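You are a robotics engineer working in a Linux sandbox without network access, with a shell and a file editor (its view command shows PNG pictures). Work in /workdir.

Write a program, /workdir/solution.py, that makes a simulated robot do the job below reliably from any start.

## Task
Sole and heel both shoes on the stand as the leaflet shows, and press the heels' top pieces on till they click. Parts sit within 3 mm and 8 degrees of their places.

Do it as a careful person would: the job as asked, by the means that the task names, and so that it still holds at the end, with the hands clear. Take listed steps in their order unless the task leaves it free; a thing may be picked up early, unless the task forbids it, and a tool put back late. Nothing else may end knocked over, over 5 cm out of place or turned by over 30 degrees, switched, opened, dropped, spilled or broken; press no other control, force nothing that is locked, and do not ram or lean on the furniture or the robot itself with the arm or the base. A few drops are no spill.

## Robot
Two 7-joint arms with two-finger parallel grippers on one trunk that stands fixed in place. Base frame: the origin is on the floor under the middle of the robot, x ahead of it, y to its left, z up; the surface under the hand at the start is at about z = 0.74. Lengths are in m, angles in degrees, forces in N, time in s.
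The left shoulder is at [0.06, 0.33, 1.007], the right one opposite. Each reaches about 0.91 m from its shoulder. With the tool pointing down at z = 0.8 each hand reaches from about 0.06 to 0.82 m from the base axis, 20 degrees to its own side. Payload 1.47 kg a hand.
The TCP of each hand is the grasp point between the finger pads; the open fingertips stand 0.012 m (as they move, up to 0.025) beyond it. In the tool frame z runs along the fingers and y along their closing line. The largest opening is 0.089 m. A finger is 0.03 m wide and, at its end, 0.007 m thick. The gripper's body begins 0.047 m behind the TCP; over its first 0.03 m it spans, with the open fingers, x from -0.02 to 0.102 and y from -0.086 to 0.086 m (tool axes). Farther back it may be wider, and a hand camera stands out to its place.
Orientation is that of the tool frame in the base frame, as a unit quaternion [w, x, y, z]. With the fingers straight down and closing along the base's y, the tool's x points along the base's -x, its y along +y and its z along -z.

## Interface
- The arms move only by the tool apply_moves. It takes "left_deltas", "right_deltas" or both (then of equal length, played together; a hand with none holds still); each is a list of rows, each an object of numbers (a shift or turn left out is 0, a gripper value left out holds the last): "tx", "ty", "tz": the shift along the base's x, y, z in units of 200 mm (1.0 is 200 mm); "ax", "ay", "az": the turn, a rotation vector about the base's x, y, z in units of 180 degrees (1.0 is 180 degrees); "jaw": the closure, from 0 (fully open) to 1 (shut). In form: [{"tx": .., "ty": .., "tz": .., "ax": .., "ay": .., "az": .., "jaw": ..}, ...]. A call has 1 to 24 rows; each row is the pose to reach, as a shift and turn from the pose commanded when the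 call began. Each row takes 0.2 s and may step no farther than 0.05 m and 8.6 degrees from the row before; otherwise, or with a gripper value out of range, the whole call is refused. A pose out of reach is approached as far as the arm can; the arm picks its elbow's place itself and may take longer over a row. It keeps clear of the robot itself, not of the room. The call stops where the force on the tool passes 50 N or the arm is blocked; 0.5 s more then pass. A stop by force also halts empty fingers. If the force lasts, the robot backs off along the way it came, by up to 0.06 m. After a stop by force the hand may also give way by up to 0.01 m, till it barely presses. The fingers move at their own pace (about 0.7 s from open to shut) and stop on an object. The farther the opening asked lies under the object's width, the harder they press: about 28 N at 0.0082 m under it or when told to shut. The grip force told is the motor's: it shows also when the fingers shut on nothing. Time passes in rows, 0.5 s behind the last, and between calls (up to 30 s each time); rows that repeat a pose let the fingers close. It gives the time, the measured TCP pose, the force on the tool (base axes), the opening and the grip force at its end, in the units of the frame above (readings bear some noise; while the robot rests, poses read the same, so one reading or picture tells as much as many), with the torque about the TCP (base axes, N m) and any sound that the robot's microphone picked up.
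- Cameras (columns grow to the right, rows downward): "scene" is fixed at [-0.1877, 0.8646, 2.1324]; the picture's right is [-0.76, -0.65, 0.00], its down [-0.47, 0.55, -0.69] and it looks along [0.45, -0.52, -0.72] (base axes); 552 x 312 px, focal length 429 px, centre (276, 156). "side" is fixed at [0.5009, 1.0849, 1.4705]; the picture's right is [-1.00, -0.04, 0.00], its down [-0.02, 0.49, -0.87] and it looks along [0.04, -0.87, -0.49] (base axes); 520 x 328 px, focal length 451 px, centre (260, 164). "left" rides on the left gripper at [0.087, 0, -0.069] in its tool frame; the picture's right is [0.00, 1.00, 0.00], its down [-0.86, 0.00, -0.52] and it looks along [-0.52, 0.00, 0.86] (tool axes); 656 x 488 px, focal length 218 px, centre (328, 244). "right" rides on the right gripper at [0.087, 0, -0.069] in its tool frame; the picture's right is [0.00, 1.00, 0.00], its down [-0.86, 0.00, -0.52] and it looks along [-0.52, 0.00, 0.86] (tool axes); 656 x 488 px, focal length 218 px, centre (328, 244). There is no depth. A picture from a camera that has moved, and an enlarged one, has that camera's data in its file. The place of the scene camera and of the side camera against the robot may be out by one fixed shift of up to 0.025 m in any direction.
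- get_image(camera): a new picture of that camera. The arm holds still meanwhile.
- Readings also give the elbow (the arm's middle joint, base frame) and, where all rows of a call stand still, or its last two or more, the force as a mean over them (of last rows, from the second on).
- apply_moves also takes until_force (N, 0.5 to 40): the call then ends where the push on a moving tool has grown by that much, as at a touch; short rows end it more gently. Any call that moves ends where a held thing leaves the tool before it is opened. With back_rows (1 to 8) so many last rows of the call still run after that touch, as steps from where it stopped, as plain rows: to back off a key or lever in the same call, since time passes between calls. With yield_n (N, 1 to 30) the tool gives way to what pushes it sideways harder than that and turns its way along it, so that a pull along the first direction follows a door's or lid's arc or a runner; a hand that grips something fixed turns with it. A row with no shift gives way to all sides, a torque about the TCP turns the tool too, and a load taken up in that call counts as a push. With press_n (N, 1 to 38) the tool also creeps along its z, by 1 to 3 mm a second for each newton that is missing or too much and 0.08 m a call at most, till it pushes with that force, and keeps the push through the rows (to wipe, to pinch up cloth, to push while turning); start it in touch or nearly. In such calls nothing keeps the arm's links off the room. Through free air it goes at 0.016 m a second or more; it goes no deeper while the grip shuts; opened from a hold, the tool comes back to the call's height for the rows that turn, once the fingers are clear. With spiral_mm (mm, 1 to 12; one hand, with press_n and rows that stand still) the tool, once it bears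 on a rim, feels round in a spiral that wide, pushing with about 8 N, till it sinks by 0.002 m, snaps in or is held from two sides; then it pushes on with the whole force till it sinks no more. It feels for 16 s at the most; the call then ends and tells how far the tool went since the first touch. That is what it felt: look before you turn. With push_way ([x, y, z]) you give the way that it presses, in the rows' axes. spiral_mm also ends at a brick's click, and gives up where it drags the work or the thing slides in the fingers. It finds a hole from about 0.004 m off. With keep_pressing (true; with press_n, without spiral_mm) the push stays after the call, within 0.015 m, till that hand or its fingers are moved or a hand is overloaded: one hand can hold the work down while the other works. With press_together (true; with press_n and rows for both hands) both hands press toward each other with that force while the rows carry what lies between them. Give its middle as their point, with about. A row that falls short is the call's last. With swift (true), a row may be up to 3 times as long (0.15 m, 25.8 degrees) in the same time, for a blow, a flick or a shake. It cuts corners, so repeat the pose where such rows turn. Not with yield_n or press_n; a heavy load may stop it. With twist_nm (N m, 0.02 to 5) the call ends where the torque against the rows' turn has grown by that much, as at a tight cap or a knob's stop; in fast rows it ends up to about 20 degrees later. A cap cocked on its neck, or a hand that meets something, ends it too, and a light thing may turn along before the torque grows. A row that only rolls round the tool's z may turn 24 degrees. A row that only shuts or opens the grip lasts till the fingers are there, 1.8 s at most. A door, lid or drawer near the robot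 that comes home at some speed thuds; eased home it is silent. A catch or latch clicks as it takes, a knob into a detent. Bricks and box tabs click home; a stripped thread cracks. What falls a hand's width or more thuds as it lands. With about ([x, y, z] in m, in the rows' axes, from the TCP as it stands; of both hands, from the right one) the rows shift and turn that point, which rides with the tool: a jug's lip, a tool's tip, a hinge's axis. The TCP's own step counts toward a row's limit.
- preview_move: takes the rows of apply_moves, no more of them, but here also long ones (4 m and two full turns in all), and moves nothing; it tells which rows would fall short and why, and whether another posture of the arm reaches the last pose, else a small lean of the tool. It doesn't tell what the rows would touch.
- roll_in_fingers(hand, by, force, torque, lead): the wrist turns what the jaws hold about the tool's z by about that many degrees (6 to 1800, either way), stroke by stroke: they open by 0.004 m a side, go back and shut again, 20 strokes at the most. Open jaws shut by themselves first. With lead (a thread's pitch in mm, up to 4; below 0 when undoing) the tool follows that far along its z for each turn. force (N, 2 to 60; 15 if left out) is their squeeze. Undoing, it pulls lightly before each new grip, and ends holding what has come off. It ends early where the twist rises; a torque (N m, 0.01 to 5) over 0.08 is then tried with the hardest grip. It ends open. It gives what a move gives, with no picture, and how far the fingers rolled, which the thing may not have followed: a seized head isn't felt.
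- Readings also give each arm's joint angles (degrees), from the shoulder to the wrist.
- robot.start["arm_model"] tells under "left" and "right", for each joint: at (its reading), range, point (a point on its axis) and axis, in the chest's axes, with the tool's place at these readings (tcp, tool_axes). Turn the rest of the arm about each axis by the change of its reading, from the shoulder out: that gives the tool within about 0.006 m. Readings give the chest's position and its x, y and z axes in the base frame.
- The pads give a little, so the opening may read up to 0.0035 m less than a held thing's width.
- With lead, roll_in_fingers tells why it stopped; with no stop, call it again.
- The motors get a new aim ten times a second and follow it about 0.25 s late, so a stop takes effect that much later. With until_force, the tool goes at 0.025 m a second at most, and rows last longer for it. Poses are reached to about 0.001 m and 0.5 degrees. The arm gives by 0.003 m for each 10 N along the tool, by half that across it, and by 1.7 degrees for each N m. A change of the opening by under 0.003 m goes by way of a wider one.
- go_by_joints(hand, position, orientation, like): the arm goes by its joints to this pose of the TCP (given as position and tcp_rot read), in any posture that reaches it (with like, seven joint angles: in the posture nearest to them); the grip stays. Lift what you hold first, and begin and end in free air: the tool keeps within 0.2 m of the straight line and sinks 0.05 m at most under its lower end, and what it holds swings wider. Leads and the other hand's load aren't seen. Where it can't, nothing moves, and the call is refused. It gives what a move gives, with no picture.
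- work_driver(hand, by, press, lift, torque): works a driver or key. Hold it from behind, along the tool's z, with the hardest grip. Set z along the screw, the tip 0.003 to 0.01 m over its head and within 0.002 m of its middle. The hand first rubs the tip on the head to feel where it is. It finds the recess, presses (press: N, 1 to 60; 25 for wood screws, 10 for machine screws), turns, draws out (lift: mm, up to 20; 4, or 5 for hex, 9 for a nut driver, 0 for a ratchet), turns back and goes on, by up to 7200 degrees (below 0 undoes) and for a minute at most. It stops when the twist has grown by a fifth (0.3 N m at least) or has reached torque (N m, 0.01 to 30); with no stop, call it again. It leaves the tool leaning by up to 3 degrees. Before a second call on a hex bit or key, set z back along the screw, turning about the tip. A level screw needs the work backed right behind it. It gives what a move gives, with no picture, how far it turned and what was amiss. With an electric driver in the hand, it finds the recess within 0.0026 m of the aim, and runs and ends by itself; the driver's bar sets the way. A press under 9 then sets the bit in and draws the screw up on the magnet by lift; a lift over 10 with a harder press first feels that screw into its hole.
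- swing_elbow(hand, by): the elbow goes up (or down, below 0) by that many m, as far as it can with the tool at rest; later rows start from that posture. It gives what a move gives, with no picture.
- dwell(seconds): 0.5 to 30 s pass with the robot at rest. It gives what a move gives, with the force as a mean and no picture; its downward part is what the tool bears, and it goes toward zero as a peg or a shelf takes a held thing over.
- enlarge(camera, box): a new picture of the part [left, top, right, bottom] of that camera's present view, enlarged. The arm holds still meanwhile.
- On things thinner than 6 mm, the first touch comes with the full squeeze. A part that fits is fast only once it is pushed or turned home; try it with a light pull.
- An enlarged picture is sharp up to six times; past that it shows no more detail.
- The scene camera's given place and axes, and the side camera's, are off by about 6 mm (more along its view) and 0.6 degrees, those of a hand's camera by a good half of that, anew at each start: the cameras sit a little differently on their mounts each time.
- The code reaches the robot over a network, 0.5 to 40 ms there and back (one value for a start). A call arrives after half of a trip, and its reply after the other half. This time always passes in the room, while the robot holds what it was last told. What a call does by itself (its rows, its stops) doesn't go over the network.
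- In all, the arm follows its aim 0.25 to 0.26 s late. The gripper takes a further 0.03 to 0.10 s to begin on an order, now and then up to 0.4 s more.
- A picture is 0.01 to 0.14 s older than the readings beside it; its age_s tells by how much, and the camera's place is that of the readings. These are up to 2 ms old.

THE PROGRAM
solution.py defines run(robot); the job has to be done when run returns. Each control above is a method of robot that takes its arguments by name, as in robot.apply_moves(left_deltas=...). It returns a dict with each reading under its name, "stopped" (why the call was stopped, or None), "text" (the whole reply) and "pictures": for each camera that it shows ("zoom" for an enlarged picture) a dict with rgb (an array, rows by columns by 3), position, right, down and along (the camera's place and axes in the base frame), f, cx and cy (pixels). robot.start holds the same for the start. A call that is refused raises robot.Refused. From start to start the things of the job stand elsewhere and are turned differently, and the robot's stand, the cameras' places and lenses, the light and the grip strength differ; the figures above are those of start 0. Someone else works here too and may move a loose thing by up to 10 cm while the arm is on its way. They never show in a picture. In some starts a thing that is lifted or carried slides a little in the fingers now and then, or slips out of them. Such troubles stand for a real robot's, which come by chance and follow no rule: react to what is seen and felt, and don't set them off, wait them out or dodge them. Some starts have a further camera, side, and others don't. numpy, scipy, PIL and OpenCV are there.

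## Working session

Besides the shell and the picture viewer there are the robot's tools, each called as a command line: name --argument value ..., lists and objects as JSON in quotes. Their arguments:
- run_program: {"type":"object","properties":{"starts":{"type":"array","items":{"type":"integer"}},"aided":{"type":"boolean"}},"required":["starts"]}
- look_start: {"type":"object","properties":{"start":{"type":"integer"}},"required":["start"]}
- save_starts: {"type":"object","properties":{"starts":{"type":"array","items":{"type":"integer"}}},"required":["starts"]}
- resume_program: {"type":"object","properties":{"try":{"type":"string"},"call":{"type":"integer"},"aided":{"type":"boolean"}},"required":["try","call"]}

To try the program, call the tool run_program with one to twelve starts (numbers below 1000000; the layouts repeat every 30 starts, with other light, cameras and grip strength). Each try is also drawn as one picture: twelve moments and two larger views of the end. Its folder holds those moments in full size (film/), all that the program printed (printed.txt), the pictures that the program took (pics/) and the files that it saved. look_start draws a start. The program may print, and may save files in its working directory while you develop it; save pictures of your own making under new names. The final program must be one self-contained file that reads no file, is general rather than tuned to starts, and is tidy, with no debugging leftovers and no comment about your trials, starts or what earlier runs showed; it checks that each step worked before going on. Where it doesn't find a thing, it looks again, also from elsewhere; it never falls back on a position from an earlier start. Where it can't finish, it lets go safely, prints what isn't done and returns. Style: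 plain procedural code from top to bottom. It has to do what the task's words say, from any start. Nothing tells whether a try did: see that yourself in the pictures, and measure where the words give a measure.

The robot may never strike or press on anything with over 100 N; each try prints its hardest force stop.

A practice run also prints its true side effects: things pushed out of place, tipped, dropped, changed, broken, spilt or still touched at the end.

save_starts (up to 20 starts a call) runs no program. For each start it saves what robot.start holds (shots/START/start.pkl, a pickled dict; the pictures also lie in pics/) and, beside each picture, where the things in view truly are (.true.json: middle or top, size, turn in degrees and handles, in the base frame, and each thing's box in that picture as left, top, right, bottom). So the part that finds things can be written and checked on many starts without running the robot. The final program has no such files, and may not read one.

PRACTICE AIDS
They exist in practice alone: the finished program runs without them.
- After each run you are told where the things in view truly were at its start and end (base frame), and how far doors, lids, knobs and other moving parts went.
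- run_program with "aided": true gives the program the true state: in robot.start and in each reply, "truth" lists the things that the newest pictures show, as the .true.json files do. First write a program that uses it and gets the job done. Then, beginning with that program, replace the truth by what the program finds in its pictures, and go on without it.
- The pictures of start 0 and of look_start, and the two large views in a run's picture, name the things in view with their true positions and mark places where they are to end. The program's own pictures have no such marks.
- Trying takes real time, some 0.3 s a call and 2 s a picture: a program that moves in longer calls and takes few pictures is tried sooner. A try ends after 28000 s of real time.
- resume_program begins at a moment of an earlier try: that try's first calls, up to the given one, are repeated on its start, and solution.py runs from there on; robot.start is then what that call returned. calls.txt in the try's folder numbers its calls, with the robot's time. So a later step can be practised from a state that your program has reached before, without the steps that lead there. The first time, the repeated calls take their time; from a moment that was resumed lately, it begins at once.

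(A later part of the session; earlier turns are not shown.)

run_program --starts '[0,4,11,13,14,16,22,29]' --aided true

```text
start 0: the program ran to its end; ended at 1798 s after 1134 calls; force stops 0; side effects: sole out r was dropped, not set down; sole out l was dropped, not set down; picture: runs/026_start0/film.png
truly, at the start (base frame, m): blue shank middle [0.71, -0.46, 0.757], turned 15.0 degrees; right-foot cork filler middle [0.602, -0.489, 0.757], turned 15.0 degrees; right-foot treaded outsole middle [0.561, -0.31, 0.758], turned 15.0 degrees; cream heel lift middle [0.631, -0.397, 0.758], turned 15.0 degrees; brown heel lift middle [0.473, -0.439, 0.758], turned 15.0 degrees; orange heel lift middle [0.712, -0.375, 0.758], turned 15.0 degrees; red heel lift middle [0.554, -0.417, 0.758], turned 15.0 degrees; blue shank middle [0.757, 0.328, 0.757], turned 3.0 degrees; left-foot cork filler middle [0.646, 0.323, 0.757], turned 3.0 degrees; left-foot treaded outsole middle [0.661, 0.14, 0.758], turned 3.0 degrees; cream heel lift middle [0.619, 0.24, 0.758], turned 3.0 degrees; brown heel lift middle [0.784, 0.248, 0.758], turned 3.0 degrees; orange heel lift middle [0.539, 0.236, 0.758], turned 3.0 degrees; red heel lift middle [0.704, 0.244, 0.758], turned 3.0 degrees; black heel top piece middle [0.5, -0.516, 0.759], turned 15.0 degrees; black heel top piece middle [0.54, 0.317, 0.759], turned 3.0 degrees
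truly, at the end (base frame, m): blue shank middle [0.612, -0.141, 0.868], turned 0.0 degrees; right-foot cork filler middle [0.692, -0.145, 0.868], turned 0.0 degrees; right-foot treaded outsole middle [0.625, -0.145, 0.875], turned 0.0 degrees; cream heel lift middle [0.631, -0.375, 0.757], turned 14.0 degrees; brown heel lift middle [0.473, -0.439, 0.758], turned 15.0 degrees; orange heel lift middle [0.712, -0.375, 0.758], turned 15.0 degrees; red heel lift middle [0.551, -0.407, 0.758], turned 7.0 degrees; blue shank middle [0.612, -0.029, 0.868], turned 0.0 degrees; left-foot cork filler middle [0.691, -0.025, 0.868], turned 0.0 degrees; left-foot treaded outsole middle [0.625, -0.024, 0.875], turned 0.0 degrees; cream heel lift middle [0.624, 0.218, 0.757], turned 3.0 degrees; brown heel lift middle [0.789, 0.232, 0.758], turned 10.0 degrees; orange heel lift middle [0.54, 0.234, 0.758], turned 3.0 degrees; red heel lift middle [0.701, 0.217, 0.757], turned -4.0 degrees; black heel top piece middle [0.497, -0.517, 0.759], turned 17.0 degrees; black heel top piece middle [0.54, 0.315, 0.759], turned 3.0 degrees
Both shoes are soled and heeled.
cpu 260 elbow -0.3692

start 4: the program ran to its end; ended at 1565 s after 954 calls; force stops 0; side effects: sole out r was dropped, not set down; sole out l was dropped, not set down; picture: runs/026_start4/film.png
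truly, at the start (base frame, m): blue shank middle [0.641, -0.464, 0.757], turned 1.0 degrees; right-foot cork filler middle [0.53, -0.467, 0.757], turned 1.0 degrees; right-foot treaded outsole middle [0.533, -0.283, 0.758], turned 1.0 degrees; cream heel lift middle [0.58, -0.384, 0.758], turned 1.0 degrees; brown heel lift middle [0.416, -0.388, 0.758], turned 1.0 degrees; orange heel lift middle [0.663, -0.382, 0.758], turned 1.0 degrees; red heel lift middle [0.5, -0.386, 0.758], turned 1.0 degrees; blue shank middle [0.668, 0.298, 0.757], turned -4.0 degrees; left-foot cork filler middle [0.557, 0.305, 0.757], turned -4.0 degrees; left-foot treaded outsole middle [0.552, 0.122, 0.758], turned -4.0 degrees; cream heel lift middle [0.522, 0.226, 0.758], turned -4.0 degrees; brown heel lift middle [0.686, 0.215, 0.758], turned -4.0 degrees; orange heel lift middle [0.442, 0.231, 0.758], turned -4.0 degrees; red heel lift middle [0.606, 0.22, 0.758], turned -4.0 degrees; black heel top piece middle [0.424, -0.469, 0.759], turned 1.0 degrees; black heel top piece middle [0.451, 0.311, 0.759], turned -4.0 degrees
truly, at the end (base frame, m): blue shank middle [0.612, -0.141, 0.868], turned 0.0 degrees; right-foot cork filler middle [0.692, -0.145, 0.868], turned -1.0 degrees; right-foot treaded outsole middle [0.582, -0.198, 0.773], turned -2.0 degrees; cream heel lift middle [0.581, -0.383, 0.758], turned 1.0 degrees; brown heel lift middle [0.417, -0.386, 0.758], turned 1.0 degrees; orange heel lift middle [0.665, -0.384, 0.758], turned 0.0 degrees; red heel lift middle [0.505, -0.373, 0.758], turned -1.0 degrees; blue shank middle [0.612, -0.028, 0.868], turned 0.0 degrees; left-foot cork filler middle [0.692, -0.025, 0.868], turned 0.0 degrees; left-foot treaded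 outsole middle [0.625, -0.024, 0.875], turned 0.0 degrees; cream heel lift middle [0.521, 0.225, 0.758], turned -4.0 degrees; brown heel lift middle [0.686, 0.215, 0.758], turned -4.0 degrees; orange heel lift middle [0.442, 0.23, 0.758], turned -4.0 degrees; red heel lift middle [0.608, 0.231, 0.758], turned -4.0 degrees; black heel top piece middle [0.424, -0.468, 0.759], turned 1.0 degrees; black heel top piece middle [0.452, 0.31, 0.759], turned -3.0 degrees
#952 1559s FAILED right outsole
Both shoes are soled and heeled.
cpu 252 elbow -0.3645

start 11: the program ran to its end; ended at 1571 s after 985 calls; force stops 0; side effects: sole out r was dropped, not set down; sole out l was dropped, not set down; picture: runs/026_start11/film.png
truly, at the start (base frame, m): blue shank middle [0.633, -0.414, 0.757], turned -15.0 degrees; right-foot cork filler middle [0.526, -0.385, 0.757], turned -15.0 degrees; right-foot treaded outsole middle [0.58, -0.211, 0.758], turned -15.0 degrees; cream heel lift middle [0.597, -0.32, 0.758], turned -15.0 degrees; brown heel lift middle [0.439, -0.277, 0.758], turned -15.0 degrees; orange heel lift middle [0.678, -0.343, 0.758], turned -15.0 degrees; red heel lift middle [0.52, -0.299, 0.758], turned -15.0 degrees; blue shank middle [0.702, 0.448, 0.757], turned 11.0 degrees; left-foot cork filler middle [0.593, 0.428, 0.757], turned 11.0 degrees; left-foot treaded outsole middle [0.633, 0.249, 0.758], turned 11.0 degrees; cream heel lift middle [0.578, 0.342, 0.758], turned 11.0 degrees; brown heel lift middle [0.74, 0.373, 0.758], turned 11.0 degrees; orange heel lift middle [0.499, 0.327, 0.758], turned 11.0 degrees; red heel lift middle [0.661, 0.358, 0.758], turned 11.0 degrees; black heel top piece middle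 [0.423, -0.357, 0.759], turned -15.0 degrees; black heel top piece middle [0.489, 0.408, 0.759], turned 11.0 degrees
truly, at the end (base frame, m): blue shank middle [0.612, -0.041, 0.868], turned 0.0 degrees; right-foot cork filler middle [0.691, -0.046, 0.868], turned 0.0 degrees; right-foot treaded outsole middle [0.625, -0.045, 0.875], turned 0.0 degrees; cream heel lift middle [0.594, -0.326, 0.758], turned -22.0 degrees; brown heel lift middle [0.439, -0.277, 0.758], turned -15.0 degrees; orange heel lift middle [0.678, -0.342, 0.758], turned -15.0 degrees; red heel lift middle [0.52, -0.299, 0.758], turned -15.0 degrees; blue shank middle [0.612, 0.071, 0.868], turned 0.0 degrees; left-foot cork filler middle [0.692, 0.075, 0.868], turned 1.0 degrees; left-foot treaded outsole middle [0.625, 0.075, 0.875], turned 0.0 degrees; cream heel lift middle [0.578, 0.353, 0.758], turned 8.0 degrees; brown heel lift middle [0.738, 0.376, 0.758], turned 10.0 degrees; orange heel lift middle [0.498, 0.332, 0.758], turned 10.0 degrees; red heel lift middle [0.657, 0.374, 0.758], turned 10.0 degrees; black heel top piece middle [0.423, -0.356, 0.759], turned -15.0 degrees; black heel top piece middle [0.486, 0.409, 0.759], turned 7.0 degrees
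#242 386s TEXT ['the right forearm leant on something, up to 20 N', 'stopped in row 4 (right hand): the arm was blocked; the commanded pose is now the
#244 387s TEXT ['the right forearm leant on something, up to 13 N', 'stopped in row 2 (right hand): the arm was blocked; the commanded pose is now the
#245 388s TEXT ['the right forearm leant on something, up to 23 N', 'stopped in row 3 (right hand): the arm was blocked; the commanded pose is now the
#248 391s TEXT ['the right forearm leant on something, up to 13 N']
#250 392s TEXT ['the right forearm leant on something, up to 28 N', 'stopped in row 2 (right hand): the arm was blocked; the commanded pose is now the
#252 393s TEXT ['the right forearm leant on something, up to 5 N']
#296 450s TEXT ['the right forearm leant on something, up to 22 N', 'stopped in row 4 (right hand): the arm was blocked; the commanded pose is now the
#297 452s TEXT ['the right forearm leant on something, up to 17 N']
Both shoes are soled and heeled.
cpu 329 elbow -0.3539

start 13: the program ran to its end; ended at 2195 s after 1358 calls; force stops 0; side effects: sole out r was dropped, not set down; sole out l was dropped, not set down; picture: runs/026_start13/film.png
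truly, at the start (base frame, m): blue shank middle [0.583, -0.409, 0.757], turned -14.0 degrees; right-foot cork filler middle [0.474, -0.383, 0.757], turned -14.0 degrees; right-foot treaded outsole middle [0.523, -0.207, 0.758], turned -14.0 degrees; cream heel lift middle [0.543, -0.316, 0.758], turned -14.0 degrees; brown heel lift middle [0.384, -0.278, 0.758], turned -14.0 degrees; orange heel lift middle [0.624, -0.336, 0.758], turned -14.0 degrees; red heel lift middle [0.466, -0.297, 0.758], turned -14.0 degrees; blue shank middle [0.699, 0.425, 0.757], turned -4.0 degrees; left-foot cork filler middle [0.588, 0.434, 0.757], turned -4.0 degrees; left-foot treaded outsole middle [0.581, 0.251, 0.758], turned -4.0 degrees; cream heel lift middle [0.552, 0.355, 0.758], turned -4.0 degrees; brown heel lift middle [0.716, 0.343, 0.758], turned -4.0 degrees; orange heel lift middle [0.472, 0.361, 0.758], turned -4.0 degrees; red heel lift middle [0.636, 0.349, 0.758], turned -4.0 degrees; black heel top piece middle [0.371, -0.358, 0.759], turned -14.0 degrees; black heel top piece middle [0.482, 0.441, 0.759], turned -4.0 degrees
truly, at the end (base frame, m): blue shank middle [0.612, -0.041, 0.868], turned 0.0 degrees; right-foot cork filler middle [0.516, -0.25, 0.749], turned -3.0 degrees; right-foot treaded outsole middle [0.625, -0.045, 0.875], turned 0.0 degrees; cream heel lift middle [0.548, -0.306, 0.758], turned -15.0 degrees; brown heel lift middle [0.391, -0.265, 0.758], turned -15.0 degrees; orange heel lift middle [0.632, -0.331, 0.758], turned -17.0 degrees; red heel lift middle [0.454, -0.322, 0.755], turned -16.0 degrees; blue shank middle [0.612, 0.071, 0.868], turned 0.0 degrees; left-foot cork filler middle [0.692, 0.076, 0.868], turned 1.0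 degrees; left-foot treaded outsole middle [0.547, 0.002, 0.76], turned 23.0 degrees; cream heel lift middle [0.549, 0.356, 0.758], turned -4.0 degrees; brown heel lift middle [0.716, 0.34, 0.758], turned -4.0 degrees; orange heel lift middle [0.472, 0.358, 0.758], turned -4.0 degrees; red heel lift middle [0.641, 0.326, 0.757], turned 1.0 degrees; black heel top piece middle [0.376, -0.344, 0.759], turned -15.0 degrees; black heel top piece middle [0.482, 0.438, 0.759], turned -4.0 degrees
#900 1334s FAILED right cork filler
#1026 1584s FAILED left outsole
Both shoes are soled and heeled.
cpu 406 elbow -0.3625

start 14: the program ran to its end; ended at 1758 s after 1051 calls; force stops 0; side effects: none; picture: runs/026_start14/film.png
truly, at the start (base frame, m): blue shank middle [0.724, -0.433, 0.757], turned 0.0 degrees; right-foot cork filler middle [0.612, -0.435, 0.757], turned 0.0 degrees; right-foot treaded outsole middle [0.617, -0.252, 0.758], turned 0.0 degrees; cream heel lift middle [0.663, -0.353, 0.758], turned 0.0 degrees; brown heel lift middle [0.5, -0.354, 0.758], turned 0.0 degrees; orange heel lift middle [0.747, -0.352, 0.758], turned 0.0 degrees; red heel lift middle [0.584, -0.354, 0.758], turned 0.0 degrees; blue shank middle [0.821, 0.358, 0.757], turned 5.0 degrees; left-foot cork filler middle [0.71, 0.349, 0.757], turned 5.0 degrees; left-foot treaded outsole middle [0.732, 0.167, 0.758], turned 5.0 degrees; cream heel lift middle [0.686, 0.265, 0.758], turned 5.0 degrees; brown heel lift middle [0.85, 0.279, 0.758], turned 5.0 degrees; orange heel lift middle [0.606, 0.258, 0.758], turned 5.0 degrees; red heel lift middle [0.77, 0.272, 0.758], turned 5.0 degrees; black heel top piece middle [0.506, -0.435, 0.759], turned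 0.0 degrees; black heel top piece middle [0.604, 0.339, 0.759], turned 5.0 degrees
truly, at the end (base frame, m): blue shank middle [0.721, -0.416, 0.753], turned -2.0 degrees; right-foot cork filler middle [0.693, -0.095, 0.868], turned 0.0 degrees; right-foot treaded outsole middle [0.625, -0.095, 0.875], turned 0.0 degrees; cream heel lift middle [0.663, -0.353, 0.758], turned 0.0 degrees; brown heel lift middle [0.5, -0.354, 0.758], turned 0.0 degrees; orange heel lift middle [0.747, -0.352, 0.758], turned 0.0 degrees; red heel lift middle [0.595, -0.339, 0.758], turned -3.0 degrees; blue shank middle [0.612, 0.021, 0.868], turned 1.0 degrees; left-foot cork filler middle [0.661, 0.222, 0.749], turned 19.0 degrees; left-foot treaded outsole middle [0.681, 0.115, 0.757], turned 6.0 degrees; cream heel lift middle [0.686, 0.294, 0.757], turned 14.0 degrees; brown heel lift middle [0.849, 0.28, 0.758], turned 4.0 degrees; orange heel lift middle [0.59, 0.269, 0.758], turned 35.0 degrees; red heel lift middle [0.769, 0.275, 0.758], turned 4.0 degrees; black heel top piece middle [0.491, -0.435, 0.759], turned 3.0 degrees; black heel top piece middle [0.604, 0.343, 0.759], turned 4.0 degrees
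#345 540s TEXT ['the right forearm leant on something, up to 17 N', 'stopped in row 9 (right hand): the arm was blocked; the commanded pose is now the
#347 542s TEXT ['the right forearm leant on something, up to 48 N', 'stopped in row 3 (right hand): the arm was blocked (forearm on something outside)
#348 543s TEXT ['the right forearm leant on something, up to 23 N', 'stopped in row 3 (right hand): the arm was blocked; the commanded pose is now the
#350 546s TEXT ['the right forearm leant on something, up to 19 N']
#351 548s TEXT ['the right forearm leant on something, up to 8 N']
#370 581s FAILED right shank
#650 1054s FAILED left cork filler
#975 1635s FAILED left outsole
Both shoes are soled and heeled.
cpu 483 elbow -0.4045

start 16: the program ran to its end; ended at 1759 s after 1159 calls; force stops 0; side effects: sole out l was dropped, not set down; sole out r was dropped, not set down; picture: runs/026_start16/film.png
truly, at the start (base frame, m): blue shank middle [0.715, -0.4, 0.757], turned -12.0 degrees; right-foot cork filler middle [0.606, -0.377, 0.757], turned -12.0 degrees; right-foot treaded outsole middle [0.651, -0.199, 0.758], turned -12.0 degrees; cream heel lift middle [0.674, -0.308, 0.758], turned -12.0 degrees; brown heel lift middle [0.514, -0.274, 0.758], turned -12.0 degrees; orange heel lift middle [0.756, -0.326, 0.758], turned -12.0 degrees; red heel lift middle [0.596, -0.292, 0.758], turned -12.0 degrees; blue shank middle [0.734, 0.403, 0.757], turned -3.0 degrees; left-foot cork filler middle [0.622, 0.409, 0.757], turned -3.0 degrees; left-foot treaded outsole middle [0.62, 0.226, 0.758], turned -3.0 degrees; cream heel lift middle [0.588, 0.329, 0.758], turned -3.0 degrees; brown heel lift middle [0.753, 0.321, 0.758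], turned -3.0 degrees; orange heel lift middle [0.508, 0.333, 0.758], turned -3.0 degrees; red heel lift middle [0.673, 0.325, 0.758], turned -3.0 degrees; black heel top piece middle [0.503, -0.355, 0.759], turned -12.0 degrees; black heel top piece middle [0.516, 0.414, 0.759], turned -3.0 degrees
truly, at the end (base frame, m): blue shank middle [0.662, -0.041, 0.868], turned 0.0 degrees; right-foot cork filler middle [0.742, -0.045, 0.868], turned -1.0 degrees; right-foot treaded outsole middle [0.675, -0.045, 0.875], turned 0.0 degrees; cream heel lift middle [0.678, -0.326, 0.757], turned -8.0 degrees; brown heel lift middle [0.514, -0.271, 0.758], turned -12.0 degrees; orange heel lift middle [0.757, -0.318, 0.758], turned -12.0 degrees; red heel lift middle [0.605, -0.287, 0.758], turned -9.0 degrees; blue shank middle [0.662, 0.071, 0.868], turned 0.0 degrees; left-foot cork filler middle [0.742, 0.076, 0.868], turned 0.0 degrees; left-foot treaded outsole middle [0.675, 0.076, 0.875], turned 0.0 degrees; cream heel lift middle [0.59, 0.319, 0.758], turned -4.0 degrees; brown heel lift middle [0.753, 0.321, 0.758], turned -3.0 degrees; orange heel lift middle [0.508, 0.332, 0.758], turned -3.0 degrees; red heel lift middle [0.673, 0.325, 0.758], turned -4.0 degrees; black heel top piece middle [0.502, -0.345, 0.759], turned -11.0 degrees; black heel top piece middle [0.514, 0.414, 0.759], turned -5.0 degrees
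#402 590s TEXT ['the right forearm leant on something, up to 28 N', 'stopped in row 5 (right hand): the arm was blocked; the commanded pose is now the
#444 631s TEXT ['the right forearm leant on something, up to 13 N']
#447 635s TEXT ['the right forearm leant on something, up to 26 N']
#450 644s TEXT ['the right forearm leant on something, up to 15 N', 'stopped in row 9 (right hand): the arm was blocked; the commanded pose is now the
#451 645s TEXT ['the right forearm leant on something, up to 4 N']
Both shoes are soled and heeled.
cpu 214 elbow -0.4089

start 22: the program ran to its end; ended at 2089 s after 1110 calls; force stops 0; side effects: pressed on wallx- with the arm or base; picture: runs/026_start22/film.png
truly, at the start (base frame, m): blue shank middle [0.689, -0.412, 0.757], turned -16.0 degrees; right-foot cork filler middle [0.581, -0.382, 0.757], turned -16.0 degrees; right-foot treaded outsole middle [0.638, -0.208, 0.758], turned -16.0 degrees; cream heel lift middle [0.653, -0.318, 0.758], turned -16.0 degrees; brown heel lift middle [0.496, -0.273, 0.758], turned -16.0 degrees; orange heel lift middle [0.734, -0.341, 0.758], turned -16.0 degrees; red heel lift middle [0.577, -0.296, 0.758], turned -16.0 degrees; blue shank middle [0.82, 0.388, 0.757], turned -11.0 degrees; left-foot cork filler middle [0.711, 0.41, 0.757], turned -11.0 degrees; left-foot treaded outsole middle [0.682, 0.229, 0.758], turned -11.0 degrees; cream heel lift middle [0.665, 0.336, 0.758], turned -11.0 degrees; brown heel lift middle [0.827, 0.304, 0.758], turned -11.0 degrees; orange heel lift middle [0.587, 0.351, 0.758], turned -11.0 degrees; red heel lift middle [0.748, 0.32, 0.758], turned -11.0 degrees; black heel top piece middle [0.479, -0.353, 0.759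], turned -16.0 degrees; black heel top piece middle [0.607, 0.43, 0.759], turned -11.0 degrees
truly, at the end (base frame, m): blue shank middle [0.686, -0.28, 0.753], turned -34.0 degrees; right-foot cork filler middle [0.492, 0.112, 0.743], turned 101.0 degrees; right-foot treaded outsole middle [0.643, -0.196, 0.758], turned -19.0 degrees; cream heel lift middle [0.655, -0.316, 0.758], turned -14.0 degrees; brown heel lift middle [0.496, -0.273, 0.758], turned -16.0 degrees; orange heel lift middle [0.734, -0.34, 0.758], turned -17.0 degrees; red heel lift middle [0.577, -0.299, 0.758], turned -17.0 degrees; blue shank middle [0.662, 0.071, 0.868], turned 0.0 degrees; left-foot cork filler middle [0.52, -0.131, 0.757], turned 7.0 degrees; left-foot treaded outsole middle [0.511, 0.115, 0.753], turned 16.0 degrees; cream heel lift middle [0.665, 0.336, 0.758], turned -11.0 degrees; brown heel lift middle [0.827, 0.304, 0.758], turned -11.0 degrees; orange heel lift middle [0.587, 0.351, 0.758], turned -11.0 degrees; red heel lift middle [0.749, 0.317, 0.758], turned -7.0 degrees; black heel top piece middle [0.479, -0.352, 0.759], turned -16.0 degrees; black heel top piece middle [0.607, 0.43, 0.759], turned -11.0 degrees
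ant on something, up to 28 N']
#1058 2003s TEXT ['the right forearm leant on something, up to 72 N', 'stopped in row 6 (right hand): the arm was blocked (hand on the other arm); the
#1059 2005s TEXT ['the right forearm leant on something, up to 30 N']
#1062 2012s TEXT ['the right forearm leant on something, up to 31 N']
#1063 2014s TEXT ['the right forearm leant on something, up to 27 N']
#1066 2020s TEXT ['the right forearm leant on something, up to 25 N']
#1069 2026s TEXT ['the right forearm leant on something, up to 26 N']
#1071 2031s TEXT ['the right forearm leant on something, up to 23 N']
#1075 2040s TEXT ['the right forearm leant on something, up to 24 N']
#1077 2044s TEXT ['the right forearm leant on something, up to 24 N']
#1079 2048s TEXT ['the right forearm leant on something, up to 27 N']
#1080 2048s FAILED left outsole
#1081 2052s TEXT ['the right forearm leant on something, up to 27 N']
#1082 2053s TEXT ['the right forearm leant on something, up to 49 N', 'stopped in row 2 (right hand): the arm was blocked (forearm on something outsid
#1084 2056s TEXT ['the right forearm leant on something, up to 46 N', 'stopped in row 3 (right hand): the arm was blocked (forearm on something outsid
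#1086 2059s TEXT ['the right forearm leant on something, up to 47 N', 'stopped in row 2 (right hand): the arm was blocked (forearm on something outsid
#1088 2062s TEXT ['the right forearm leant on something, up to 53 N', 'stopped in row 2 (right hand): the arm was blocked (forearm on something outsid
#1090 2065s TEXT ['the right forearm leant on something, up to 51 N', 'stopped in row 3 (right hand): the arm was blocked (forearm on something outsid
#1092 2068s TEXT ['the right forearm leant on something, up to 48 N', 'stopped in row 3 (right hand): the arm was blocked (forearm on something outsid
#1094 2071s TEXT ['the right forearm leant on something, up to 49 N', 'stopped in row 2 (right hand): the arm was blocked (forearm on something outsid
#1096 2073s TEXT ['the right forearm leant on something, up to 51 N', 'stopped in row 2 (right hand): the arm was blocked (forearm on something outsid
#1097 2073s FAILED right outsole
#1098 2076s TEXT ['the right forearm leant on something, up to 56 N', 'stopped in row 2 (right hand): the arm was blocked (forearm on something outsid
#1099 2077s TEXT ['the right forearm leant on something, up to 34 N']
#1100 2080s TEXT ['the right forearm leant on something, up to 34 N']
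Both shoes are soled and heeled.
cpu 795 elbow -0.409

start 29: the program ran to its end; ended at 1925 s after 1169 calls; force stops 1, the hardest at 50 N; side effects: none; picture: runs/026_start29/film.png
truly, at the start (base frame, m): blue shank middle [0.633, -0.499, 0.757], turned 1.0 degrees; right-foot cork filler middle [0.522, -0.502, 0.757], turned 1.0 degrees; right-foot treaded outsole middle [0.524, -0.319, 0.758], turned 1.0 degrees; cream heel lift middle [0.571, -0.42, 0.758], turned 1.0 degrees; brown heel lift middle [0.408, -0.423, 0.758], turned 1.0 degrees; orange heel lift middle [0.655, -0.418, 0.758], turned 1.0 degrees; red heel lift middle [0.492, -0.421, 0.758], turned 1.0 degrees; blue shank middle [0.617, 0.33, 0.757], turned 8.0 degrees; left-foot cork filler middle [0.506, 0.315, 0.757], turned 8.0 degrees; left-foot treaded outsole middle [0.539, 0.134, 0.758], turned 8.0 degrees; cream heel lift middle [0.488, 0.23, 0.758], turned 8.0 degrees; brown heel lift middle [0.651, 0.253, 0.758], turned 8.0 degrees; orange heel lift middle [0.408, 0.218, 0.758], turned 8.0 degrees; red heel lift middle [0.572, 0.242, 0.758], turned 8.0 degrees; black heel top piece middle [0.416, -0.504, 0.759], turned 1.0 degrees; black heel top piece middle [0.401, 0.299, 0.759], turned 8.0 degrees
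truly, at the end (base frame, m): blue shank middle [0.636, -0.464, 0.749], turned -41.0 degrees; right-foot cork filler middle [0.691, -0.145, 0.868], turned 0.0 degrees; right-foot treaded outsole middle [0.625, -0.145, 0.875], turned 0.0 degrees; cream heel lift middle [0.577, -0.43, 0.758], turned 5.0 degrees; brown heel lift middle [0.408, -0.423, 0.758], turned 1.0 degrees; orange heel lift middle [0.659, -0.431, 0.758], turned 4.0 degrees; red heel lift middle [0.483, -0.441, 0.758], turned -30.0 degrees; blue shank middle [0.612, -0.029, 0.868], turned 180.0 degrees; left-foot cork filler middle [0.692, -0.025, 0.868], turned 1.0 degrees; left-foot treaded outsole middle [0.625, -0.025, 0.875], turned 0.0 degrees; cream heel lift middle [0.49, 0.229, 0.758], turned 10.0 degrees; brown heel lift middle [0.653, 0.252, 0.758], turned 10.0 degrees; orange heel lift middle [0.408, 0.218, 0.758], turned 8.0 degrees; red heel lift middle [0.568, 0.242, 0.758], turned 6.0 degrees; black heel top piece middle [0.416, -0.504, 0.759], turned 1.0 degrees; black heel top piece middle [0.394, 0.299, 0.759], turned 14.0 degrees
#492 816s FAILED right shank
Both shoes are soled and heeled.
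cpu 422 elbow -0.3555
```

```bash
cd /workdir; ls; ls runs | tail -20; wc -l src/*.py; cat mk.sh
```

```text
ba0.py
base.py
c6.npy
g1.py
g2.py
g3.py
g4.py
lg.py
mk.sh
mont.py
nv.sh
old_b1.py
pics
runs
shots
solution.py
solution_v2.py.bak
src
start0
strip.npy
t1.py
t10.py
t11.py
t12.py
t13.py
t14.py
t15.py
t16.py
t2.py
t20.py
t21.py
t22.py
t23.py
t24.py
t25.py
t26.py
t27.py
t28.py
t3.py
t30.py
t31.py
t32.py
t33.py
t34.py
t35.py
t36.py
t37.py
t4.py
t5.py
t6.py
t7.py
t8.py
t9.py
tl.py
v
024_start25
024_start26
024_start27
024_start28
025_start0
025_start11
025_start13
025_start14
025_start16
025_start22
025_start29
025_start4
026_start0
026_start11
026_start13
026_start14
026_start16
026_start22
026_start29
026_start4
  420 src/a_vision.py
  701 src/b_robot.py
   21 src/x_flip.py
   30 src/x_test.py
  109 src/z_dev.py
 1281 total
cd /workdir; cat src/a_vision.py src/b_robot.py src/z_dev.py $3 | sed "s/__DROP__/${1:-0}/; s/__PARTS__/${2:-STEPS}/" > solution.py; python3 -c "import ast;ast.parse(open('solution.py').read())"
```

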